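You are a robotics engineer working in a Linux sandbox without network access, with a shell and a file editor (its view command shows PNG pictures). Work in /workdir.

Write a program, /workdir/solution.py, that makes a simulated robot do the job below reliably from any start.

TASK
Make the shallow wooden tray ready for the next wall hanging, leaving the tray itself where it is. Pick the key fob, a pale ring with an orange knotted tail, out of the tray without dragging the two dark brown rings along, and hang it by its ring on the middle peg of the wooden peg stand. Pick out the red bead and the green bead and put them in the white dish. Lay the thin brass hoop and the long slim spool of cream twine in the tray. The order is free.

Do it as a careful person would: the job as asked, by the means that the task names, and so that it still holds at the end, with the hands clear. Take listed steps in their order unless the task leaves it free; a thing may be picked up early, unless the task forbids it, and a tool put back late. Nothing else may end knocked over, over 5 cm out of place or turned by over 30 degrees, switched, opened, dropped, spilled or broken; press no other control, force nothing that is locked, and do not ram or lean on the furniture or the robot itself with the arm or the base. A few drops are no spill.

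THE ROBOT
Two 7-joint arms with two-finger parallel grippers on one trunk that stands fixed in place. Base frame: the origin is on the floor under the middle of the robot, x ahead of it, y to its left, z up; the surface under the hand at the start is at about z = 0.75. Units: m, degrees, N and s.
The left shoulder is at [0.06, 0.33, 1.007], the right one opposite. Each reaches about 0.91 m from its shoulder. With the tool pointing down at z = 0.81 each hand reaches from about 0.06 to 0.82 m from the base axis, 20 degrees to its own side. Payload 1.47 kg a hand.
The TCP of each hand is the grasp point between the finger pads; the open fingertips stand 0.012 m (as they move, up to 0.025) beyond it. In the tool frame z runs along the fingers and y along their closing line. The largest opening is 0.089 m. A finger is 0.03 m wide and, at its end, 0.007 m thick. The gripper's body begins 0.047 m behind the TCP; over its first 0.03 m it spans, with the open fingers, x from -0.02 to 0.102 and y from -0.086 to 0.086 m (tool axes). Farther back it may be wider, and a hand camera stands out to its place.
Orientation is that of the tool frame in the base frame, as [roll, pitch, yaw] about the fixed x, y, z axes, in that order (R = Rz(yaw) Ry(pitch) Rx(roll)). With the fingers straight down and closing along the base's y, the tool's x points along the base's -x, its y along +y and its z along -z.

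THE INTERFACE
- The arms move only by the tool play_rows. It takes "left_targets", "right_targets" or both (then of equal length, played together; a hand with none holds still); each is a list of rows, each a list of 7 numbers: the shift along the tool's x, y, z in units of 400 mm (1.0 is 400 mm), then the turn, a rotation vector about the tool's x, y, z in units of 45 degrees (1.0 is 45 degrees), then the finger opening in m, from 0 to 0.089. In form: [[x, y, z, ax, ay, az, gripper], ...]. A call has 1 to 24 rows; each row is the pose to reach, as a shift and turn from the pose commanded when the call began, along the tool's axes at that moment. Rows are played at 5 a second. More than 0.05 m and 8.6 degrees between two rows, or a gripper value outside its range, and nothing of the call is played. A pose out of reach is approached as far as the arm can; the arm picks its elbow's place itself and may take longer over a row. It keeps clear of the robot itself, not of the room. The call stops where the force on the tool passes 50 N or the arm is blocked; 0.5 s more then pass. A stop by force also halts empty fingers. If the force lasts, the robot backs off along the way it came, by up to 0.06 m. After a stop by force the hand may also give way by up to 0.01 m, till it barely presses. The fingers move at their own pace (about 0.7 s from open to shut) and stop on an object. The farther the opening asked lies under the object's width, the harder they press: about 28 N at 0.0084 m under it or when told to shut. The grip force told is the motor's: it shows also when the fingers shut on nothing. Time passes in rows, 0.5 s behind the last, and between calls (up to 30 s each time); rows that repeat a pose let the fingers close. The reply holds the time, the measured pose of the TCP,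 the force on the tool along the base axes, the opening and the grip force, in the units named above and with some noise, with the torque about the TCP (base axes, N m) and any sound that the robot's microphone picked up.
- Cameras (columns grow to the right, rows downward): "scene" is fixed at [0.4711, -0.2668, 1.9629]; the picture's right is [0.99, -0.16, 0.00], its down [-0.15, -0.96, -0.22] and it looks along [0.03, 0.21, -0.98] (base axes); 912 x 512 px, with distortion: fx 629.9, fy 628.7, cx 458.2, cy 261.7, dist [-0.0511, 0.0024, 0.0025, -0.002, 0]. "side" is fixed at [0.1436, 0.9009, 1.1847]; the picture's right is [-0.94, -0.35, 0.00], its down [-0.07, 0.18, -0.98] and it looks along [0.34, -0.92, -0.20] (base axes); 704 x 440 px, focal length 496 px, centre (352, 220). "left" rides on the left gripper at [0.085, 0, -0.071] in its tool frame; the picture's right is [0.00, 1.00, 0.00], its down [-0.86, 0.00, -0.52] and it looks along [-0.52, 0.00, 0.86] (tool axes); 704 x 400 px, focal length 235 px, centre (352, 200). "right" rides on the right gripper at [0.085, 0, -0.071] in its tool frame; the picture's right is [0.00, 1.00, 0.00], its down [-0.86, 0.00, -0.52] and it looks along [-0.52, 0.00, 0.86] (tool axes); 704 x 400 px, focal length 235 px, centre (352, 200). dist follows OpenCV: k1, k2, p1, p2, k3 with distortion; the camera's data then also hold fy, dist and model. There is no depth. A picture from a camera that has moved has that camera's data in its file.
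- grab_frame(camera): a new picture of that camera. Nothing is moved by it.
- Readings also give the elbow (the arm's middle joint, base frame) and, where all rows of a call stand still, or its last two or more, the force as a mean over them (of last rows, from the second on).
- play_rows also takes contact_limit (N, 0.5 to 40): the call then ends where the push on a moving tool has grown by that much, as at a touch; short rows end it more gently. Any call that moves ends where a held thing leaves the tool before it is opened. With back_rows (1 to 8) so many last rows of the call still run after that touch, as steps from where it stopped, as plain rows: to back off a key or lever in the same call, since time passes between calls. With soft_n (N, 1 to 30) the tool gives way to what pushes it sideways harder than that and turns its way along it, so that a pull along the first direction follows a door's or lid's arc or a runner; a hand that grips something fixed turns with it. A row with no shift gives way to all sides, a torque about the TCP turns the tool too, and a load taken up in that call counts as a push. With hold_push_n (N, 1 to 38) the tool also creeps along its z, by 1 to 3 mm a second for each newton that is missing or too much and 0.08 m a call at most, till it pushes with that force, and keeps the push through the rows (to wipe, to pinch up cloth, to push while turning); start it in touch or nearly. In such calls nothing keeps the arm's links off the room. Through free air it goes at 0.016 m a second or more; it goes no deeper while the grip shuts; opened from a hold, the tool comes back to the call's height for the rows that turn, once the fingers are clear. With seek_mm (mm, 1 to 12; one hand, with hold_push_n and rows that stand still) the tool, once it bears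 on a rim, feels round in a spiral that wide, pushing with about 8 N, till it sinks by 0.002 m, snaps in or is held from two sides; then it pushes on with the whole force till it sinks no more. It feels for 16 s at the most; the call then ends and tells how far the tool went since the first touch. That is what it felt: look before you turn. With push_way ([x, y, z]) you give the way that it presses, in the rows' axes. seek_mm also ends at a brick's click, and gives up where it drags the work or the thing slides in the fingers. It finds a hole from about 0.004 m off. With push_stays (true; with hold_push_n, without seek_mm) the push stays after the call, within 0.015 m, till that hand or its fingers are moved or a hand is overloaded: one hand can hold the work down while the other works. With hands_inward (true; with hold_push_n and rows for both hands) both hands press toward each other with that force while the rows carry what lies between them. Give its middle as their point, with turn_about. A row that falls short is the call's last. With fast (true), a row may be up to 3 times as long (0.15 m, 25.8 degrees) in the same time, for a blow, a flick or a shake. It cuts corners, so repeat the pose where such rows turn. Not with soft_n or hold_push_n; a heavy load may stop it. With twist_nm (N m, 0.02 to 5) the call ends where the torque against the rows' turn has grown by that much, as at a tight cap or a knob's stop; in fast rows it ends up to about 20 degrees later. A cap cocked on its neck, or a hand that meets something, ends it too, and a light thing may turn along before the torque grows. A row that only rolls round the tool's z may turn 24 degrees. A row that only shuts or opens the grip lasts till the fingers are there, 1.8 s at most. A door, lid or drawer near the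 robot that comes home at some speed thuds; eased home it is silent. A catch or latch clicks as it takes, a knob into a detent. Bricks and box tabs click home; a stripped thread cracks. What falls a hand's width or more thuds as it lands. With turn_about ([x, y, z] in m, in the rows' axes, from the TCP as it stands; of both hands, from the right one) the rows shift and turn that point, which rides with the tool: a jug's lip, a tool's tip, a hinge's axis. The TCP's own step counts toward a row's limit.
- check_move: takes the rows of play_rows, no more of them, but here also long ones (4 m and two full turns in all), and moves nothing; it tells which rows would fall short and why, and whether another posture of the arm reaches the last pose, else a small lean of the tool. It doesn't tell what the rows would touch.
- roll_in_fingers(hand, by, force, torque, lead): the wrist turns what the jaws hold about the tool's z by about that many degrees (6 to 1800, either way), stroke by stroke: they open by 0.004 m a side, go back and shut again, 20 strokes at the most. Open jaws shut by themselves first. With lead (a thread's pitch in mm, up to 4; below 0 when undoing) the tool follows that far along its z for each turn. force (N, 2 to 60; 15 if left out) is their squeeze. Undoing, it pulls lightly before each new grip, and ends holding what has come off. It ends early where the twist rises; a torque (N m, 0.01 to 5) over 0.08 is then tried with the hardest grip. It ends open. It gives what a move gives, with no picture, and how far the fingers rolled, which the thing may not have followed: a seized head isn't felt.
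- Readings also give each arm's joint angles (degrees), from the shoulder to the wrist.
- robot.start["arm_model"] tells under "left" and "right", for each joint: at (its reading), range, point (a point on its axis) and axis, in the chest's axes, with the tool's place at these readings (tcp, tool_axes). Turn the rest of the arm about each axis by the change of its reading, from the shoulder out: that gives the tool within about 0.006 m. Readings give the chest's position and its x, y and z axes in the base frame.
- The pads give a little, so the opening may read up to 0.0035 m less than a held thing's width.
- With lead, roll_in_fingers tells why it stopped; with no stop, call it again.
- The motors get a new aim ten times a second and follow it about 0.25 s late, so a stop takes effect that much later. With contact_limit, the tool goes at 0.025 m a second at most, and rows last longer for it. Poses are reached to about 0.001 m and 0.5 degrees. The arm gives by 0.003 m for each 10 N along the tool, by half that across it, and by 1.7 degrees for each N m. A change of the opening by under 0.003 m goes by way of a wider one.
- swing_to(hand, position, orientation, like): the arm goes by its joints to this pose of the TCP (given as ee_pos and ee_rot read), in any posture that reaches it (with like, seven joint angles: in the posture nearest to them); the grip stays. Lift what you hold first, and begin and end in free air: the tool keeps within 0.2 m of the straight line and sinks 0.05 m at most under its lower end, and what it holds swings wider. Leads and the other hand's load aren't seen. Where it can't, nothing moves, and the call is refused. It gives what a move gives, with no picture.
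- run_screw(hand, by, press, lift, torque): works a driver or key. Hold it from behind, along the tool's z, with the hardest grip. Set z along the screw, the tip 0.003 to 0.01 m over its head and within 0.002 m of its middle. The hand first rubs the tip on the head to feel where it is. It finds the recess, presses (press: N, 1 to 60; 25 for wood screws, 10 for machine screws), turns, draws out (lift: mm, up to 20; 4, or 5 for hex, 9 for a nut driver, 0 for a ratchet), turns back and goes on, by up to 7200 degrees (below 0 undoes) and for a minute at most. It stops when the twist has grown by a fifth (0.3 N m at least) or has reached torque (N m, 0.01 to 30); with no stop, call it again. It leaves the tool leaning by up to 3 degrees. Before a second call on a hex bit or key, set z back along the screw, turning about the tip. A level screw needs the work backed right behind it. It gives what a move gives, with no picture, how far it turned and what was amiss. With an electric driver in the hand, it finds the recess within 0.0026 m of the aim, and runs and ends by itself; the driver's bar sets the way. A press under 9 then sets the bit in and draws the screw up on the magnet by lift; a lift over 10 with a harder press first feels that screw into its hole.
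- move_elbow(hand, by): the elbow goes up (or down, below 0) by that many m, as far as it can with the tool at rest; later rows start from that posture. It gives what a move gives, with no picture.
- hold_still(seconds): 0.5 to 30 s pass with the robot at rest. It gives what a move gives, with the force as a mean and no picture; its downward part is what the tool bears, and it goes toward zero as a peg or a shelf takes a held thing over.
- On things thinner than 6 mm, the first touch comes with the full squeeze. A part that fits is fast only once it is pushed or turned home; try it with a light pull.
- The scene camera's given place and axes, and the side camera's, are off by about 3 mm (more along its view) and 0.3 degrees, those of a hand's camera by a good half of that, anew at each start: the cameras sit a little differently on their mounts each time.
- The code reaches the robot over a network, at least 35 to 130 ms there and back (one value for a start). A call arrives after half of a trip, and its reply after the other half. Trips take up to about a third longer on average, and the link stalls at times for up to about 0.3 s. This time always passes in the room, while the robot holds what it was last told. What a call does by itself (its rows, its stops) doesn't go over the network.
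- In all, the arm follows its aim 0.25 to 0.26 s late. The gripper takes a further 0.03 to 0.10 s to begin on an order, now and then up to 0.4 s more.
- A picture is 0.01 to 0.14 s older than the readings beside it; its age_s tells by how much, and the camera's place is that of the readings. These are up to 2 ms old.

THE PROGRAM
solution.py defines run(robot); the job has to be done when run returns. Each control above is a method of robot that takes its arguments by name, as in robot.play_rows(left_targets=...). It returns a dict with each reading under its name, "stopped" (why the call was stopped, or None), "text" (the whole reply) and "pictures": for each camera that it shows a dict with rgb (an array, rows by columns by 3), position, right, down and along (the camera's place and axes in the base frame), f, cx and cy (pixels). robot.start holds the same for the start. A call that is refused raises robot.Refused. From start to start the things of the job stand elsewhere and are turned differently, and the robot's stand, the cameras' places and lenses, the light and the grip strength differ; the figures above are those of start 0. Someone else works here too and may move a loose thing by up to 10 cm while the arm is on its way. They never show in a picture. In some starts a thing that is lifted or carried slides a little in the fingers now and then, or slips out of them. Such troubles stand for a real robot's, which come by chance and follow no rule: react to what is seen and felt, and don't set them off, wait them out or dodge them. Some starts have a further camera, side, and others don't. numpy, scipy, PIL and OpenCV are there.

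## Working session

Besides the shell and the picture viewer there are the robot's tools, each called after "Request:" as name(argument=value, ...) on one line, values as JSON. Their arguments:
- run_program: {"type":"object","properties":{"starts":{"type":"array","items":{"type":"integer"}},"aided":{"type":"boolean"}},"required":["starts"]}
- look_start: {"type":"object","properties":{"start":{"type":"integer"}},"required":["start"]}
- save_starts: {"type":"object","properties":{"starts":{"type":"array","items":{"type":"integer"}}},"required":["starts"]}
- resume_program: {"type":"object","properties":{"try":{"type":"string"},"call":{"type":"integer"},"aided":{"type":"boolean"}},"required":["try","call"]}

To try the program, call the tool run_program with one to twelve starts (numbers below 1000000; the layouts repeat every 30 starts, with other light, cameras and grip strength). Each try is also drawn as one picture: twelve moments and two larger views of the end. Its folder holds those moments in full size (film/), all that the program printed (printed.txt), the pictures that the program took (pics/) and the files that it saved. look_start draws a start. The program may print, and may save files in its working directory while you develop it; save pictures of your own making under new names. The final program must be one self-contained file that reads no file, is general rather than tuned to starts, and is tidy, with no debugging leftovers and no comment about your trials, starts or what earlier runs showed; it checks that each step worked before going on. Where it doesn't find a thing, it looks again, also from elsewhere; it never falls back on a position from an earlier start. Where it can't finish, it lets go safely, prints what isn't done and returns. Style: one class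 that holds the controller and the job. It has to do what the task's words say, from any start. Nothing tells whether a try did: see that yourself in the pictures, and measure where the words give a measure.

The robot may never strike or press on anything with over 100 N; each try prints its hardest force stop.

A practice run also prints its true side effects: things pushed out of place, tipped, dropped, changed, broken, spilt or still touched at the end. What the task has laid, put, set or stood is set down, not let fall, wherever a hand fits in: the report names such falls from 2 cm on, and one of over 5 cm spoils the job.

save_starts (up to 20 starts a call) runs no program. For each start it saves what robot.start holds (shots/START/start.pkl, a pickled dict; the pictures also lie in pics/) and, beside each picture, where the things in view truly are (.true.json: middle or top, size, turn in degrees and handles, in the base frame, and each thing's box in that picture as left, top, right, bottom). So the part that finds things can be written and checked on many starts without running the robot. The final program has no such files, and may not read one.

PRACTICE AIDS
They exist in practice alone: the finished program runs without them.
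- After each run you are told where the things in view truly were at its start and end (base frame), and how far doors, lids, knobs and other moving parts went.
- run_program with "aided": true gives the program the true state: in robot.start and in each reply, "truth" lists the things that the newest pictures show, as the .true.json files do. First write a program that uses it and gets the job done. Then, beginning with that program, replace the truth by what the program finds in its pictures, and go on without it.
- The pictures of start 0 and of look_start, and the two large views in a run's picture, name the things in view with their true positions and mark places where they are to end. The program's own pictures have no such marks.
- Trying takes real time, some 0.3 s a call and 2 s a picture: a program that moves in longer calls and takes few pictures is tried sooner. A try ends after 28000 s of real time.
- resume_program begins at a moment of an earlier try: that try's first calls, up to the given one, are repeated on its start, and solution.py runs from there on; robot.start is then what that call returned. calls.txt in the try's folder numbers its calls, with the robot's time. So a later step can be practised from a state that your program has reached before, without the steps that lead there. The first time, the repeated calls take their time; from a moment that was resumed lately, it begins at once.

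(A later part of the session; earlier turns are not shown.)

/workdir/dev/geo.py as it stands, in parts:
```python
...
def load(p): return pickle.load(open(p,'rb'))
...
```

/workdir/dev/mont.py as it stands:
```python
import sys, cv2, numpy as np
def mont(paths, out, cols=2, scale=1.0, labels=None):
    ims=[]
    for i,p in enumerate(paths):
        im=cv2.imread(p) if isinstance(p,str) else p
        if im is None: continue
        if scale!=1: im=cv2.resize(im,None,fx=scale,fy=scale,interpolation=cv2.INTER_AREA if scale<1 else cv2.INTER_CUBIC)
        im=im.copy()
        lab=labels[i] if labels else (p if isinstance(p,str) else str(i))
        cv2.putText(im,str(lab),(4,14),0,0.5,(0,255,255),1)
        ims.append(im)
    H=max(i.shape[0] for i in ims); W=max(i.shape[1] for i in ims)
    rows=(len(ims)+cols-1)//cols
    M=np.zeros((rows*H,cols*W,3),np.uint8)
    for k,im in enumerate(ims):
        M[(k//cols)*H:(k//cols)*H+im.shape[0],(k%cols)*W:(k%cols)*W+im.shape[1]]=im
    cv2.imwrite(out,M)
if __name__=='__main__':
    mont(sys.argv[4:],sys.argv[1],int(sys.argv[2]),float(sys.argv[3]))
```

```bash
cd /workdir/runs; for s in 14 17; do echo "### $s"; awk '/INJECT drop red/{c++} c>=1' 021_start$s/printed.txt | grep -v "rings\|find green\|find fob" | cut -c1-150 | sed 's/ j=.*//' | head -20; done; echo "### 13";awk '/INJECT drop green/{c++} c>=1' 021_start13/printed.txt | grep -E "find green|met some|stopped|pic" | cut -c1-130 | head -24; grep -E "pic |no longer" 021_start14/printed.txt | sed -n 5,26p | tr '\n' ' '
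```

```text
### 14
INJECT drop red bead at [0.538, -0.114, 0.827, 24.15, 30.0]
red bead: the fingers do not hold it.
  t=72.2 r n=5 [0.538, -0.115, 0.827, 24.15, 30.0] e=[-0.1, -0.1, -0.1] w=0.0357 F=[0.9, -0.3, 1.4]
  t=73.2 r n=2 [0.539, -0.114, 0.828, 24.15, 30.0] e=[0.4, 1.5, 0.4] w=0.0357 F=[-0.7, 0.1, 0.0]
  t=74.8 r n=5 [0.465, -0.147, 0.865, 24.404, 25.0] e=[-0.8, 0.1, 0.2] w=0.0884 F=[0.4, -0.3, -0.1]
  pic 5 right
    find red bead in 5 half 0.12: e=(2.4,8.0) a=2/-88 s=1.00 | e=(-115.6,5.5) a=0/-88 s=0.00 0.0s
  t=76.4 r n=4 [0.448, -0.098, 0.865, 30.844, 25.05] e=[-0.3, 0.5, 0.9] w=0.0884 F=[0.3, -0.4, -0.1]
  pic 6 right
    find red bead in 6 half 0.12: e=(4.7,3.7) a=1/-88 s=1.00 | e=(77.9,-18.0) a=-1/90 s=0.21 0.0s
    find dish in 6 half 0.1: e=(-1.1,0.5) a=2/90 s=0.74 0.0s
    find tray in 6 half 0.1: e=(1.6,2.4) a=90/90 s=0.78 | e=(-38.9,42.2) a=-1/90 s=0.47 1.3s
  t=82.2 r n=11 [0.52, -0.061, 0.828, -28.689, -0.05] e=[0.8, 0.6, -0.1] w=0.0433 F=[0.2, 0.3, 0.7]
  pic 7 right
    find red bead in 7 half 0.02: e=(-13.2,8.2) a=-0/-88 s=1.08 | e=(-26.3,9.7) a=0/90 s=0.00 0.0s
  t=83.4 r n=2 [0.502, -0.057, 0.828, -28.439, -0.05] e=[-0.0, -0.9, -0.2] w=0.0433 F=[-0.3, -0.5, 0.2]
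  t=85.6 r n=7 [0.501, -0.057, 0.8, -28.3, -0.1] e=[-1.2, 0.2, 4.5] w=0.0438 F=[0.5, -0.7, 1.0]
red bead: the fingers met something on the way down.
  t=87.3 r n=5 [0.501, -0.057, 0.8, -28.3, -0.1] e=[0.0, 0.0, 0.0] w=0.0553 F=[0.3, 0.2, 0.4]
  t=88.8 r n=4 [0.501, -0.057, 0.828, -28.3, -0.1] e=[-0.1, -0.5, 0.2] w=0.0553 F=[0.4, -0.3, -0.2]
### 17
INJECT drop red bead at [0.49, -0.074, 0.83, 20.71, 21.5]
red bead: the fingers do not hold it.
  t=66.9 r n=5 [0.49, -0.074, 0.829, 20.718, 21.5] e=[0.0, 0.2, -0.9] w=0.0369 F=[-0.8, -0.7, -0.1]
  t=67.9 r n=2 [0.491, -0.073, 0.829, 20.723, 21.5] e=[1.0, 0.4, -0.8] w=0.0369 F=[0.1, 0.1, 0.2]
  t=69.4 r n=5 [0.422, -0.114, 0.864, 30.689, 25.05] e=[0.9, 0.7, -2.6] w=0.0888 F=[-0.3, 0.8, -0.2]
  pic 5 right
    find red bead in 5 half 0.12: e=(0.0,0.9) a=-1/-37 s=0.99 | e=(-26.0,76.9) a=-0/-37 s=0.09 0.0s
  t=70.9 r n=4 [0.418, -0.069, 0.866, 36.029, 25.0] e=[1.9, 0.8, 1.1] w=0.0888 F=[0.0, -0.3, -0.4]
  pic 6 right
    find red bead in 6 half 0.12: e=(0.5,-0.1) a=0/-37 s=0.95 | e=(77.0,21.8) a=1/90 s=0.11 0.1s
    find dish in 6 half 0.1: e=(-1.3,-1.1) a=4/90 s=0.78 0.1s
    find tray in 6 half 0.1: e=(0.3,-0.6) a=91/90 s=0.79 | e=(-39.6,34.5) a=176/90 s=0.49 1.1s
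  t=75.0 r n=6 [0.483, -0.023, 0.828, 49.924, 0.0] e=[0.1, -0.1, -0.6] w=0.0443 F=[-0.7, 0.5, 0.2]
  pic 7 right
    find red bead in 7 half 0.02: e=(-0.5,-1.6) a=-3/-37 s=1.00 0.0s
  t=76.0 r n=2 [0.481, -0.025, 0.828, 49.924, 0.05] e=[-0.1, -0.0, -0.3] w=0.0443 F=[-0.2, -0.5, -0.2]
  t=77.8 r n=6 [0.481, -0.025, 0.8, 50.162, 0.025] e=[-0.1, -0.1, 0.2] w=0.0443 F=[0.8, -0.2, 0.1]
  t=78.8 r n=7 [0.482, -0.025, 0.8, 50.3, 0.0] e=[0.3, -0.3, 15.7] w=0.0443 F=[0.2, 0.0, 0.6]
red bead: the fingers met something on the way down.
  t=80.6 r n=5 [0.482, -0.025, 0.8, 50.3, 0.0] e=[0.0, 0.0, -0.1] w=0.0564 F=[-0.1, -0.4, -0.7]
### 13
  pic 12 right
    find green bead in 12 half 0.12: e=(-1.3,-0.5) a=2/72 s=1.00 | e=(-34.3,81.5) a=0/90 s=0.00 0.0s
  pic 13 right
    find green bead in 13 half 0.12: e=(-1.3,-0.5) a=2/72 s=1.00 | e=(-1.3,-0.5) a=1/72 s=1.00 0.0s
  pic 14 right
    find green bead in 14 half 0.02: e=(-2.3,-0.5) a=1/72 s=1.00 0.0s
  t=137.7 r n=7 [0.242, 0.012, 0.8, 51.4, -0.2] e=[0.2, -0.1, 15.5] w=0.0435 F=[0.6, 0.3, 0.1] j=[160, -19, -100, 144, -32, 37, 34
green bead: the fingers met something on the way down.
  pic 15 right
    find green bead in 15 half 0.12: e=(-1.3,-0.0) a=1/72 s=1.00 | e=(-129.3,-1.5) a=0/72 s=0.00 0.0s
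  pic 16 right
    find green bead in 16 half 0.02: e=(-1.8,-1.5) a=1/72 s=1.00 | e=(-1.8,-1.5) a=3/72 s=1.00 0.0s
  t=150.8 r n=7 [0.243, 0.012, 0.799, 61.0, -0.1] e=[0.4, 0.4, 15.4] w=0.0441 F=[0.1, -0.4, 0.5] j=[160, -18, -101, 144, -31, 36, 
green bead: the fingers met something on the way down.
  pic 17 right
    find green bead in 17 half 0.12: e=(-0.8,-0.0) a=1/72 s=1.00 | e=(-124.8,-1.5) a=0/72 s=0.00 0.0s
  pic 18 right
    find green bead in 18 half 0.02: e=(-1.8,-1.5) a=1/72 s=1.00 | e=(-1.8,-1.5) a=4/72 s=1.00 0.0s
  t=163.8 r n=7 [0.242, 0.01, 0.8, 61.3, -0.1] e=[-0.1, -0.5, 15.6] w=0.0446 F=[-1.5, -0.4, 0.1] j=[163, -12, -103, 145, -22, 34, 
green bead: the fingers met something on the way down.
  pic 19 right
    find green bead in 19 half 0.12: e=(-0.8,-0.5) a=1/72 s=1.00 | e=(-126.8,1.5) a=0/72 s=0.00 0.1s
  pic 20 right
    find green bead in 20 half 0.02: e=(-1.8,-0.5) a=7/72 s=0.99 0.0s
  pic 5 right   pic 6 right   pic 7 right   pic 8 right   pic 9 right   pic 10 right   pic 11 right   pic 12 right   pic 13 right red bead: no longer where it was seen.   pic 14 right   pic 15 right red bead: no longer where it was seen.   pic 16 right   pic 17 right red bead: no longer where it was seen.   pic 18 right   pic 19 right red bead: no longer where it was seen.   pic 20 right   pic 21 right   pic 22 right 
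```

```bash
cd /workdir/dev; cat > pm2.py <<'E'
import sys, pickle, cv2
from mont import mont
items=[a.split(':') for a in sys.argv[3:]]
mont([cv2.imdecode(pickle.load(open(f'/workdir/runs/{r}/v{int(n):03d}.pkl','rb'))['png'],1) for r,n in items],'/workdir/dev/m1.png',int(sys.argv[1]),float(sys.argv[2]),[f'{r[4:]}:{n}' for r,n in items])
E
python3 pm2.py 3 0.72 021_start15:20 021_start15:21 021_start17:32 021_start14:6 021_start14:7 021_start14:13 021_start17:6 021_start17:7 021_start13:14 021_start16:7 021_start16:8 021_start16:9; awk '/t=92.6/{c++} c>=1' ../runs/021_start16/printed.txt | cut -c1-260 | head -12
```

```text
  t=92.6 r n=14 [0.437, -0.122, 0.827, 28.972, 29.9] e=[-1.0, -0.8, -2.7] w=0.0213 F=[-1.1, -1.1, -2.4] j=[29, 5, -14, 144, -106, -8, 95]   
  pic 8 right
    find dish in 8 half 0.12: e=(-3.5,-4.5) a=3/90 s=0.63 | e=(-44.1,-10.9) a=3/90 s=0.35 0.0s
  t=96.0 r n=4 [0.442, -0.119, 0.81, 28.924, 26.306] e=[-48.2, -10.4, -18.0] w=0.0213 F=[0.1, 0.0, 0.8] j=[-30, 10, 48, 147, -80, 2, 66]  stopped in row 3 (right hand): the force on the tool passed its limit at 50 N (the reading 
red bead: stopped in row 3 (right hand): the force on the tool passed its limit at 50 N (the readings are from after the stop); the commanded pose is now the measured one.
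  t=97.2 r n=3 [0.443, -0.119, 0.828, 28.89, 26.303] e=[0.5, -1.0, 0.4] w=0.0213 F=[0.3, 0.2, 0.0] j=[-52, 5, 72, 153, -51, 0, 40]   
  t=98.4 r n=3 [0.437, -0.123, 0.829, 28.751, 29.9] e=[0.1, 0.5, 1.2] w=0.0213 F=[0.2, -0.4, -0.7] j=[-50, -1, 75, 160, -17, -10, 13]   
   TRUTH pic 9 bead dish [0.51, -0.08, 0.767] -> [0.513, -0.077, 0.767] yaw 92.0 tilt 0
  pic 9 right
    find dish in 9 half 0.12: e=(-4.4,-4.5) a=1/92 s=0.66 | e=(-45.3,-11.8) a=-0/92 s=0.34 0.0s
  t=100.5 r n=4 [0.493, -0.105, 0.827, 28.725, 0.0] e=[0.5, 0.7, -1.5] w=0.0213 F=[0.2, -0.2, -0.7] j=[-24, 25, 54, 122, -28, 46, 19]   
  t=102.7 r n=8 [0.493, -0.105, 0.792, 28.663, 0.05] e=[0.3, -0.5, -0.1] w=0.0213 F=[0.2, -0.1, -0.3] j=[-21, 29, 50, 123, -33, 42, 22] {'contact_limit': 2}  
```

View /workdir/dev/m1.png

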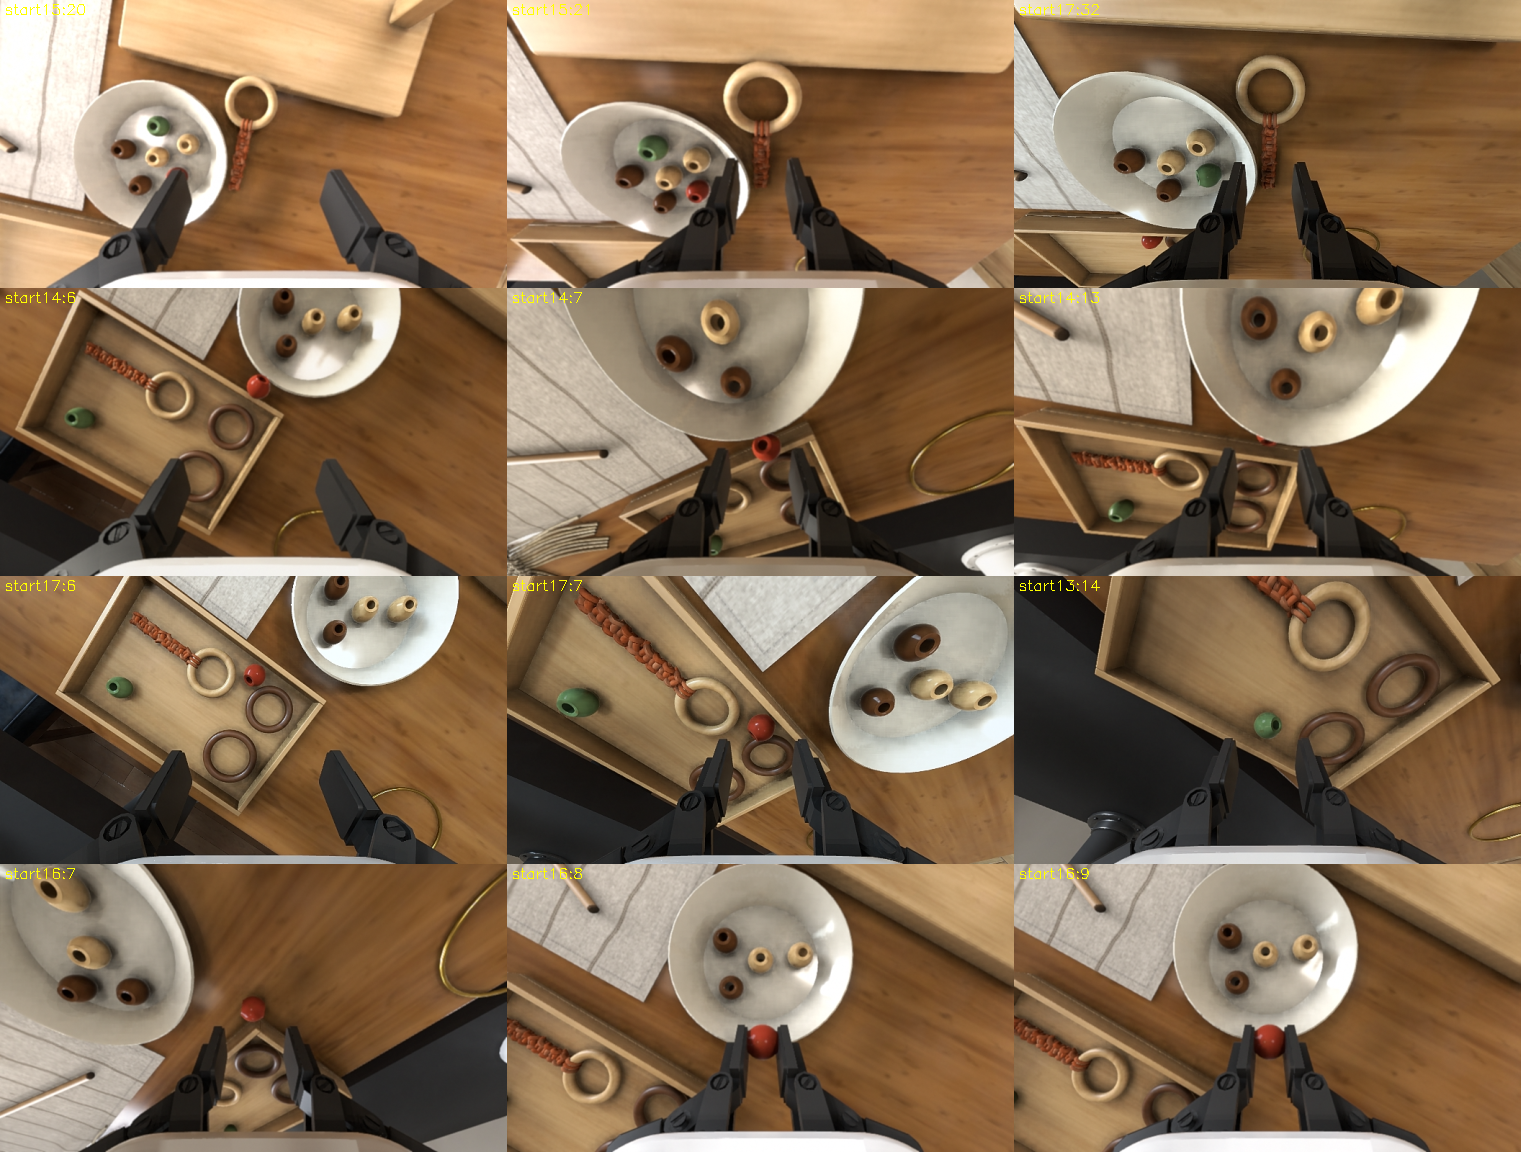

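```bash
cd /workdir/runs; awk '/INJECT drop spool/{c++} c>=1' 021_start15/printed.txt | grep -v "find tray\|rings\|find dish\|find green\|find red" | cut -c1-150 | sed 's/ j=.*//; s/ e=\[.*\] w=/ w=/' | head -52; for s in 13 14 16 17 18; do grep -E "TRUTH.*spool|INJECT drop spool|held spool" 021_start$s/printed.txt | cut -c1-110; echo; done
```

```text
INJECT drop spool at [0.599, 0.158, 0.827, -53.374, 14.9]
spool: the fingers do not hold it.
  t=404.4 l n=5 [0.599, 0.158, 0.828, -53.374, 14.9] w=0.0513 F=[0.9, -0.1, -0.6]
  t=405.4 l n=2 [0.599, 0.158, 0.828, -53.374, 14.9] w=0.0513 F=[-0.1, 0.3, -0.3]
  t=407.3 l n=7 [0.522, 0.182, 0.865, -17.77, 24.9] w=0.0887 F=[0.4, -0.5, -0.3]
   TRUTH pic 47 twine spool [0.764, 0.27, 0.77] -> [0.642, 0.179, 0.776] yaw 25.0 tilt 85
  pic 47 left
    find spool in 47 half 0.12: e=(-6.2,3.4) a=132/25 s=0.94 0.6s
  t=409.3 l n=4 [0.558, 0.203, 0.865, -14.539, 24.9] w=0.0887 F=[0.5, 0.8, 0.9]
  pic 48 left
    find spool in 48 half 0.12: e=(-3.5,0.0) a=133/25 s=0.88 | e=(84.4,125.3) a=97/25 s=0.50 0.5s
  t=411.9 l n=7 [0.639, 0.179, 0.828, -46.599, 15.05] w=0.0559 F=[1.2, -0.1, 0.5]
  pic 49 left
    find spool in 49 half 0.02: e=(-12.8,16.0) a=133/25 s=0.86 0.3s
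  t=413.2 l n=2 [0.629, 0.195, 0.828, -47.056, 15.1] w=0.0559 F=[1.0, 0.4, 0.0]
  t=415.0 l n=6 [0.629, 0.195, 0.801, -47.054, 15.1] w=0.0559 F=[-0.1, -0.1, 0.4]
  t=416.9 l n=7 [0.63, 0.195, 0.784, -47.053, 15.1] w=0.0559 F=[0.4, -0.1, 0.7]
  t=418.5 l n=5 [0.63, 0.195, 0.786, -47.1, 15.2] w=0.0369 F=[-0.9, -0.2, 4.2]
  t=419.8 l n=4 [0.629, 0.195, 0.827, -47.117, 15.05] w=0.0369 F=[-0.1, 1.2, -1.0]
  t=427.1 l n=9 [0.439, 0.044, 0.827, -75.121, 14.95] w=0.0369 F=[0.2, 0.1, -0.3]
  pic 50 left
  t=434.7 l n=4 [0.439, 0.044, 0.865, -75.074, 15.0] w=0.0369 F=[-0.1, -0.4, -1.1]
  pic 51 left
    held spool 19.5 [(np.complex128(22.7-0.1j), 84)]
INJECT drop spool at [0.434, 0.063, 0.828, -75.126, 14.9]
spool: the fingers do not hold it.
  t=445.1 l n=5 [0.435, 0.063, 0.828, -75.076, 14.9] w=0.0489 F=[1.1, -1.0, 0.0]
  t=445.9 l n=1 [0.435, 0.063, 0.828, -75.051, 14.9] w=0.0489 F=[-0.4, 0.2, -0.1]
  t=449.2 l n=14 [0.38, 0.44, 1.1, 0.037, 15.1] w=0.0489 F=[-0.8, -1.2, 0.5]
  t=452.8 r n=15 [0.383, -0.012, 0.864, 44.48, 24.9] w=0.0889 F=[0.8, 0.2, 0.6]
   TRUTH pic 52 twine spool [0.445, 0.022, 0.853] -> [0.445, 0.027, 0.78] yaw 24.0 tilt 94
  pic 52 right
    find spool in 52 half 0.12: e=(3.7,0.1) a=107/24 s=0.85 | e=(87.7,14.7) a=117/24 s=0.27 0.6s
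  t=457.5 r n=11 [0.449, 0.027, 0.828, 107.496, 14.95] w=0.056 F=[-0.1, 0.2, 0.5]
  pic 53 right
    find spool in 53 half 0.02: e=(-3.6,10.8) a=106/24 s=0.83 0.3s
  t=458.8 r n=2 [0.442, 0.038, 0.828, 105.931, 14.95] w=0.056 F=[0.5, -0.6, -0.2]
  t=460.4 r n=5 [0.442, 0.038, 0.806, 106.003, 14.925] w=0.056 F=[-0.1, 0.0, 1.2]
  t=462.3 r n=7 [0.441, 0.038, 0.79, 106.038, 14.913] w=0.056 F=[1.3, 0.1, -0.5]
  t=464.3 r n=5 [0.441, 0.038, 0.79, 106.058, 14.956] w=0.0369 F=[0.7, -0.5, 0.5]
  t=465.6 r n=4 [0.441, 0.038, 0.828, 105.731, 15.0] w=0.0369 F=[-0.4, 0.0, -1.1]
  t=472.3 r n=3 [0.44, 0.044, 0.828, 105.715, 15.0] w=0.0369 F=[-0.5, 0.8, -0.2]
  pic 54 right
    held spool -8.0 [(np.complex128(-11.5+0.7j), 94)]
  t=479.6 r n=1 [0.434, 0.051, 0.828, 105.708, 14.95] w=0.0369 F=[0.1, -0.7, -0.5]
  t=481.6 r n=7 [0.433, 0.051, 0.798, 105.754, 14.975] w=0.0369 F=[-0.6, -0.7, -0.4]
  t=482.9 r n=7 [0.434, 0.051, 0.794, 105.774, 15.1] w=0.0369 F=[0.1, -0.6, 0.6]
  t=484.5 r n=5 [0.434, 0.051, 0.794, 105.787, 15.1] w=0.0498 F=[0.6, -0.9, 0.2]
  t=485.8 r n=4 [0.433, 0.051, 0.828, 105.695, 15.05] w=0.0498 F=[0.6, 0.6, -0.3]
  t=488.6 r n=11 [0.379, -0.013, 0.865, 44.723, 24.95] w=0.0885 F=[-0.2, -0.6, -0.4]
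   TRUTH pic 55 twine spool [0.442, 0.033, 0.817] -> [0.439, 0.04, 0.779] yaw 15.0 tilt 89
  pic 55 right
INJECT drop spool at [0.449, 0.153, 0.828, -38.905, 15.2]
   TRUTH pic 53 twine spool [0.664, 0.27, 0.77] -> [0.534, 0.198, 0.777] yaw 33.0 tilt 84
INJECT drop spool at [0.292, 0.067, 0.828, -53.0, 15.3]
   TRUTH pic 56 twine spool [0.534, 0.198, 0.777] -> [0.318, 0.073, 0.777] yaw -144.0 tilt 92
    held spool 3.0 [(np.complex128(3.1-2.6j), 92)]
   TRUTH pic 59 twine spool [0.295, 0.072, 0.815] -> [0.296, 0.067, 0.778] yaw -150.0 tilt 90

INJECT drop spool at [0.424, 0.051, 0.827, -48.1, 14.7]
   TRUTH pic 49 twine spool [0.764, 0.27, 0.77] -> [0.416, 0.039, 0.777] yaw -149.0 tilt 92
INJECT drop spool at [0.43, 0.052, 0.828, 126.3, 15.0]
   TRUTH pic 51 twine spool [0.416, 0.039, 0.777] -> [0.432, 0.052, 0.777] yaw 47.0 tilt 92
    held spool 3.5 [(np.complex128(2.6-0.4j), 92)]
   TRUTH pic 54 twine spool [0.426, 0.055, 0.815] -> [0.428, 0.051, 0.777] yaw 48.0 tilt 92

INJECT drop spool at [0.548, 0.203, 0.828, -38.448, 15.1]
   TRUTH pic 42 twine spool [0.664, 0.27, 0.77] -> [0.624, 0.244, 0.77] yaw 56.0 tilt 90
    held spool 1.0 [(np.complex128(1.7-0.6j), 90)]
INJECT drop spool at [0.302, 0.053, 0.828, -63.321, 15.2]
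   TRUTH pic 46 twine spool [0.295, 0.045, 0.81] -> [0.299, 0.043, 0.778] yaw 38.0 tilt 92
    held spool 1.5 [(np.complex128(2-0j), 93)]
   TRUTH pic 49 twine spool [0.295, 0.051, 0.816] -> [0.298, 0.048, 0.778] yaw 36.0 tilt 92

    held spool 1.5 [(np.complex128(2.1+1.5j), 90)]
INJECT drop spool at [0.438, 0.057, 0.828, -63.352, 15.2]
   TRUTH pic 57 twine spool [0.437, 0.052, 0.813] -> [0.425, 0.045, 0.777] yaw -161.0 tilt 92
INJECT drop spool at [0.435, 0.05, 0.828, 111.951, 14.9]
   TRUTH pic 59 twine spool [0.425, 0.045, 0.777] -> [0.431, 0.06, 0.778] yaw -161.0 tilt 90
    held spool 15.0 [(np.complex128(11.9-0.1j), 90)]
   TRUTH pic 62 twine spool [0.432, 0.062, 0.816] -> [0.436, 0.047, 0.778] yaw -164.0 tilt 92

INJECT drop spool at [0.475, 0.128, 0.828, -44.848, 15.0]
   TRUTH pic 45 twine spool [0.664, 0.27, 0.77] -> [0.536, 0.163, 0.776] yaw 27.0 tilt 85
INJECT drop spool at [0.374, 0.045, 0.828, -50.5, 14.8]
   TRUTH pic 48 twine spool [0.536, 0.163, 0.776] -> [0.436, 0.089, 0.771] yaw -140.0 tilt 90
    held spool 30.5 [(np.complex128(3.1-1.8j), 90)]
   TRUTH pic 52 twine spool [0.266, -0.035, 0.813] -> [0.274, -0.063, 0.785] yaw -160.0 tilt 98
    held spool 30.5 [(np.complex128(24.4+1.2j), 98)]
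   TRUTH pic 55 twine spool [0.249, -0.017, 0.821] -> [0.257, -0.044, 0.778] yaw -153.0 tilt 90
```

```bash
cd /workdir && sed -n 1,330p dev/job.py
```

```text
"""Ready the tray: beads into the dish, key fob onto the middle peg, hoop and spool into the tray.

Places on the table are complex numbers x + iy in the base frame (m); angles are in degrees.
A hand's attitude is a heading (the way its camera side points) and a tilt (0 down, 90 level).
"""
import math

import cv2
import numpy as np
from scipy import ndimage, optimize, spatial
from scipy.spatial.transform import Rotation


def unit(degrees):
    return np.exp(1j * np.radians(degrees))


def bearing(way):
    return np.angle(way, deg=True)


def xyz(place, z):
    return np.stack(np.broadcast_arrays(np.real(place), np.imag(place), z), -1)


def circle(*radii, count=72):
    """Points on circles round the origin."""
    return np.outer(radii, unit(np.arange(count) * 360 / count)).ravel()


def grid(xs, ys):
    return np.add.outer(np.asarray(xs), 1j * np.asarray(ys)).ravel()


def rectangle(half, count=24):
    """Points on a rectangle round the origin: first its two sides along x, then the two along y."""
    along = np.linspace(-1, 1, count)
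    return np.r_[grid(half[0] * along, (-half[1], half[1])), grid((-half[0], half[0]), half[1] * along)]


def attitude(heading, tilt):
    return Rotation.from_euler('ZY', (heading, -tilt), degrees=True).as_matrix() @ np.diag([1, -1, -1])


def fingertip(opening):
    """How far the fingertips stand beyond the TCP: the fingers swing on links."""
    return math.sqrt(0.055 ** 2 - (opening / 2 - 0.009) ** 2) - 0.030


# Shapes of the things
TABLE = 0.75
FLOOR = TABLE + 0.005  # of the tray and of the dish
TRAY_OUTER, TRAY_INNER, TRAY_RIM = (0.125, 0.085), (0.119, 0.079), TABLE + 0.026
DISH_RADIUS, DISH_FLAT, DISH_RIM = 0.0825, 0.06, TABLE + 0.033
BEAD_RADIUS, HOOP_RADIUS, SPOOL_HALF, SPOOL_RADIUS = 0.012, 0.059, 0.0755, 0.019
RING_RADIUS, RING_TUBE, TAIL_WIDTH, TAIL_END = 0.024, 0.005, 0.0148, 0.112
DARK_RINGS = {'large ring': 0.0295, 'small ring': 0.024}
PEG_LENGTH, PEG_HEIGHT, PLATE_TOP = 0.072, TABLE + 0.387, TABLE + 0.018
OUTLINES = {
    'tray': np.r_[rectangle(TRAY_INNER, 80), rectangle(TRAY_OUTER, 80)],
    'dish': circle(DISH_FLAT, 0.07, DISH_RADIUS, count=120),
    'stand': rectangle((0.08, 0.16), 80) - 0.014,
    'red bead': circle(0.005, BEAD_RADIUS, count=16),
    'green bead': circle(0.005, BEAD_RADIUS, count=16),
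    'fob': np.r_[circle(RING_RADIUS + RING_TUBE), rectangle((0.044, TAIL_WIDTH / 2)) - 0.068],
    'hoop': circle(HOOP_RADIUS + 0.002),
    'spool': np.r_[grid(np.linspace(-1, 1, 24) * SPOOL_HALF, (-SPOOL_RADIUS, SPOOL_RADIUS)),
                   grid((-SPOOL_HALF, SPOOL_HALF), (-0.01, 0, 0.01))],
    **{name: circle(radius - RING_TUBE, radius + RING_TUBE) for name, radius in DARK_RINGS.items()}}

# How each kind is gripped: the opening before, the widths that tell of a good hold, the opening that
# lets it go, the TCP's height over the ground, the tilt, and where its middle may lie from the TCP.
# The hoop is held well only when its curve is wedged across the whole width of the pads.
GRIPS = {
    'bead': dict(opening=0.044, widths=(0.017, 0.028), release=0.032, height=0.029, tilt=0,
                 offsets=(0, 0.007, -0.007)),
    'fob': dict(opening=0.034, widths=(0.005, 0.018), release=0.04, height=0.0245, tilt=0, offsets=(0.048,)),
    'hoop': dict(opening=0.02, widths=(0.0061, 0.01), release=0.015, height=0.025, tilt=0,
                 offsets=(1j * HOOP_RADIUS, -1j * HOOP_RADIUS)),
    'spool': dict(opening=0.056, widths=(0.03, 0.043), release=0.05, height=0.035, tilt=15, offsets=(0,))}

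# The match that counts as a sighting
SURE = {'tray': 0.55, 'dish': 0.55, 'stand': 0.4, 'ring': 0.6, 'bead': 0.55, 'fob': 0.58, 'hoop': 0.4, 'spool': 0.7}

# The robot's places
HANDS = ('left', 'right')
CAMERA = np.array([0.085, 0, -0.071])
OPEN, WRIST_RANGE = 0.089, 160
CARRY, LOW_VIEW, HIGH_VIEW, OVERHEAD = TABLE + 0.078, TABLE + 0.115, TABLE + 0.24, TABLE + 0.35
REST = {'left': 0.38 + 0.44j, 'right': 0.38 - 0.44j}
LOOKOUTS = (0.4 - 0.25j, 0.42 + 0.25j, 0.3 + 0j)
WORK_MIDDLE, WORK_HALF = 0.55 + 0j, 0.6
ATTEMPTS = 8


def kind(name):
    return name.split()[-1]


class TrayJob:
    """Finds each thing with the hand cameras, moves it, and looks again until it lies where it should."""

    def __init__(self, robot):
        self.robot = robot
        self.reading = robot.start
        self.shoulder = {hand: complex(*robot.start['arm_model'][hand]['point'][0][:2]) for hand in HANDS}
        self.commanded = {hand: self.pose(hand) for hand in HANDS}
        self.opening = dict.fromkeys(HANDS, OPEN)
        self.rest_joints = {}
        self.hand = None  # the one that is away from its rest
        self.held = None  # what it holds, how, and where that was taken
        self.things = {}  # last known poses
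        self.fallen = None  # what has slipped out of the fingers and not been taken up again
        self.on_peg = False  # the fob, as far as is known
        self.overview = [self.develop(hand, robot.start['pictures'][hand]) for hand in HANDS]

    # ------------------------------------------------------------------ the job

    def run(self):
        steps = ('red bead', 'green bead', 'fob', 'hoop', 'spool')
        try:
            self.survey()
            undone = [name for name in steps if not self.put_away(name)]
            undone += [name for name in reversed(steps) if name not in undone and not self.put_away(name)]
            self.use(None)
        except (LookupError, RuntimeError, self.robot.Refused) as trouble:
            print(f'The job is not done: {trouble}.')
            self.back_off()
        else:
            print(f"Not in its place: {', '.join(undone)}." if undone else 'All is in its place.')

    def survey(self):
        """Turn both hands to their rests, and find the stand, the tray and the dish."""
        for hand in HANDS:
            self.move(hand, REST[hand], OVERHEAD, 0, 15)
            self.rest_joints[hand] = self.reading[hand + '_joint angles']
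        stand = self.find_stand(self.overview, 0.7 + 0j, 0.36)[0]
        for lookout in LOOKOUTS:
            if stand['score'] > 0.6 * SURE['stand']:
                break
            self.travel(self.use(self.nearer_hand(lookout)), lookout, OVERHEAD, 0, 60)
            stand = self.find_stand([self.look(self.hand)], 0.7 + 0j, 0.36)[0]
        self.things['stand'] = stand
        for name in ('dish', 'tray'):
            self.locate(name)

    def put_away(self, name):
        """Bring a thing to its place, unless it is seen there. Tells whether it is there."""
        for attempt in range(ATTEMPTS + 1):
            try:
                if not self.held and self.is_in_place(name):
                    return True
                if attempt < ATTEMPTS:
                    if not self.held:
                        self.pick(name)
                    {'bead': self.lay_in_dish, 'fob': self.hang}.get(kind(name), self.lay_in_tray)()
            except LookupError as trouble:
                print(f'{name}: {trouble}.')
                break
            except (RuntimeError, self.robot.Refused) as trouble:
                print(f'{name}: {trouble}.')
                self.back_off()
        self.put_back()
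        if self.held:
            raise RuntimeError(f'the {name} cannot be laid down')
        return False

    def is_in_place(self, name):
        if name == 'fob':
            self.on_peg = self.on_peg and self.fob_hangs()
            if self.on_peg:
                return True
        self.locate(name)
        if kind(name) == 'bead':
            return abs(self.things[name]['at'] - self.things['dish']['at']) < DISH_FLAT + 0.005
        return name not in ('fob', self.fallen) and self.inside('tray', self.outline(name), TRAY_OUTER).all()

    def pick(self, name):
        grip, self.fallen = GRIPS[kind(name)], None
        hand = self.use(self.hand_for(name, self.things[name]['at']))
        heading, offset = self.plan_grasp(name)
        self.opening[hand] = grip['opening']
        self.travel(hand, self.things[name]['at'] - offset * unit(heading), CARRY, heading, grip['tilt'])
        if not self.spot(name, self.look(hand), self.things[name]['at'], 0.02):
            raise RuntimeError('no longer where it was seen')
        if kind(name) in ('fob', 'spool'):
            heading, offset = self.plan_grasp(name, heading)

        # The hoop is pinched at neighbouring places until the width tells that its wire is well wedged.
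        for tries, heading in enumerate(heading + np.tile((0, 10, -10), 2)):
            place = self.things[name]['at'] - offset * unit(heading)
            self.close_on(name, place, heading)
            if name != 'hoop' or not 0.003 < self.width(hand) < 0.0075 - 0.0002 * tries:
                break
        self.held = dict(name=name, offset=offset, angle=self.things[name]['angle'] - heading,
                         taken=(place, heading, grip['tilt']))
        del self.things[name]
        self.check_hold()
        self.move(hand, place, self.carry_height(), heading, grip['tilt'], step=0.012, still=0)

    def close_on(self, name, place, heading):
        """Sink over a thing and shut the fingers.

        Flat things are taken with the fingertips on the ground, and what lies across a rim just above that.
        """
        hand, grip = self.hand, GRIPS[kind(name)]
        z = self.ground(place) + grip['height']
        if self.opening[hand] != grip['opening']:
            self.set_opening(hand, grip['opening'])
        self.move(hand, place, max(self.stance(hand)[2], z + 0.003), heading, grip['tilt'])
        reached = self.lower(hand, z - 0.008 * (name in ('fob', 'hoop')))
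        if reached > z + 0.006:
            rims = np.r_[self.outline('tray'), self.outline('dish')]
            if name not in ('fob', 'spool') or self.room(rims, place, heading, grip['opening'], 0.006)[0] >= 0.006:
                raise RuntimeError('the fingers met something on the way down')
            self.move(hand, z=reached + 0.002 + fingertip(grip['widths'][0]) - fingertip(grip['opening']))
        elif name == 'hoop':
            self.move(hand, z=reached - 0.0015, still=2)
        self.set_opening(hand, 0)

    def lay_in_dish(self):
        pic = self.look_before_laying('dish', lambda z: self.view(self.things['dish']['at'], z, tilt=30))
        line = np.arange(-0.048, 0.049, 0.004)
        middles = self.things['dish']['at'] + grid(line, line)[abs(grid(line, line)) < DISH_FLAT - BEAD_RADIUS]
        self.set_down(*self.plan_spot(middles, self.dish_contents(pic), 0.01), GRIPS['bead']['tilt'])

    def lay_in_tray(self):
        tilt = GRIPS[self.held['name']]['tilt']

        def plan():
            tray = self.things['tray']
            middles = grid(np.arange(-0.06, 0.061, 0.003), np.arange(-0.03, 0.031, 0.003))
            return self.plan_spot(tray['at'] + middles * unit(tray['angle']), [], 0.009)

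        def look_down(z):
            place, heading = plan()
            self.travel(self.hand, place, z, heading, tilt)
            return self.look(self.hand)

        pic = self.look_before_laying('tray', look_down)
        self.find_rings(pic)
        if self.held['name'] == 'spool':
            self.held['offset'] = self.find_held_spool(pic)
        self.set_down(*plan(), tilt)

    def look_before_laying(self, name, look_from):
        """Make sure of where a vessel stands, from as low as will do. What the hand holds hides a part of it."""
        for z in (self.carry_height(), LOW_VIEW, HIGH_VIEW):
            pic, known = look_from(z), self.things[name]['at']
            for found in self.find(name, pic, known, 0.12)[:1]:
                unmoved = abs(found['at'] - known) < 0.012
                if found['score'] > SURE[name] * (0.65 if unmoved else 1):
                    self.things[name] = found
                    if unmoved:
                        return pic
        self.put_back()
        self.locate(name)
        raise RuntimeError(f'the {name} was not where it had been seen')

    def set_down(self, place, heading, tilt, leeway=0.014):
        """Lower the held thing until it rests, let go and rise."""
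        hand, grip = self.hand, GRIPS[kind(self.held['name'])]
        self.travel(hand, place, self.carry_height(), heading, tilt, still=0)
        z = self.ground(place) + grip['height']
        if self.lower(hand, z - 0.008) > z + leeway:
            self.put_back()
            raise RuntimeError('it came to rest too high')
        self.forget_hold()
        self.set_opening(hand, grip['release'])
        self.move(hand, place, CARRY, heading, tilt, step=0.012)

    def put_back(self):
        """Lay the held thing, if any, down where it was taken."""
        for _ in range(3):
            try:
                if self.held:
                    self.set_down(*self.held['taken'], leeway=math.inf)
            except (RuntimeError, self.robot.Refused) as trouble:
                print(f'While laying it back: {trouble}.')
                self.back_off()

    def hang(self):
        hand, stand = self.hand, self.things['stand']
        ring = np.array([self.held['offset'].real, 0, 0.021])

        def ring_to(gap, z=PEG_HEIGHT, **options):
            stand = self.things['stand']
            tcp = xyz(stand['at'] - gap * unit(stand['angle']), z) - attitude(stand['angle'], 90) @ ring
            return self.move(hand, complex(*tcp[:2]), tcp[2], stand['angle'], 90, **options)

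        if self.stance(hand)[4] < 45:
            self.travel(hand, stand['at'] - 0.26 * unit(stand['angle']), CARRY, stand['angle'], 0)
        for gap, half in ((0.22, 0.13), (0.13, 0.02)):
            ring_to(gap, step=0.025, still=2)
            pic = self.look(hand)
            if not self.spot('stand', pic, self.things['stand']['at'], half):
                raise RuntimeError('the stand is not where it was seen')
            ring = self.find_held_ring(pic)
        self.on_peg = True
        for aside in (0, 0.004, -0.008):
            ring[1] += aside
            ring_to(PEG_LENGTH + 0.025, step=0.015)
            if not ring_to(0.028, step=0.004, contact_limit=2):
                break
        else:
            raise RuntimeError('the ring bumped against the peg')
        if not ring_to(0.028, PEG_HEIGHT - 0.028, step=0.002, still=0, contact_limit=2):
            ring_to(0.028)
            raise RuntimeError('the ring did not come to rest on the peg')
        self.held = None
        self.things['fob'] = dict(at=self.things['stand']['at'] - 0.05 * unit(stand['angle']), angle=0)
        self.set_opening(hand, GRIPS['fob']['release'])
        ring_to(0.2, PEG_HEIGHT - 0.012, step=0.02)

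    def fob_hangs(self):
        """Look from the front for the orange tail under the middle peg."""
        hand, stand = self.use('right'), self.things['stand']
        self.opening[hand] = OPEN
        self.travel(hand, stand['at'] - 0.22 * unit(stand['angle']), PEG_HEIGHT - 0.06, stand['angle'], 90)
        for _ in range(3):
            pic = self.look(hand)
            self.spot('stand', pic, self.things['stand']['at'], 0.12)
            if self.tail_under_peg(pic) > 0.6:
                return True
            self.move(hand, still=8)
        return False

    def back_off(self):
        """Draw the hand back from whatever it was at."""
        if not self.hand:
```

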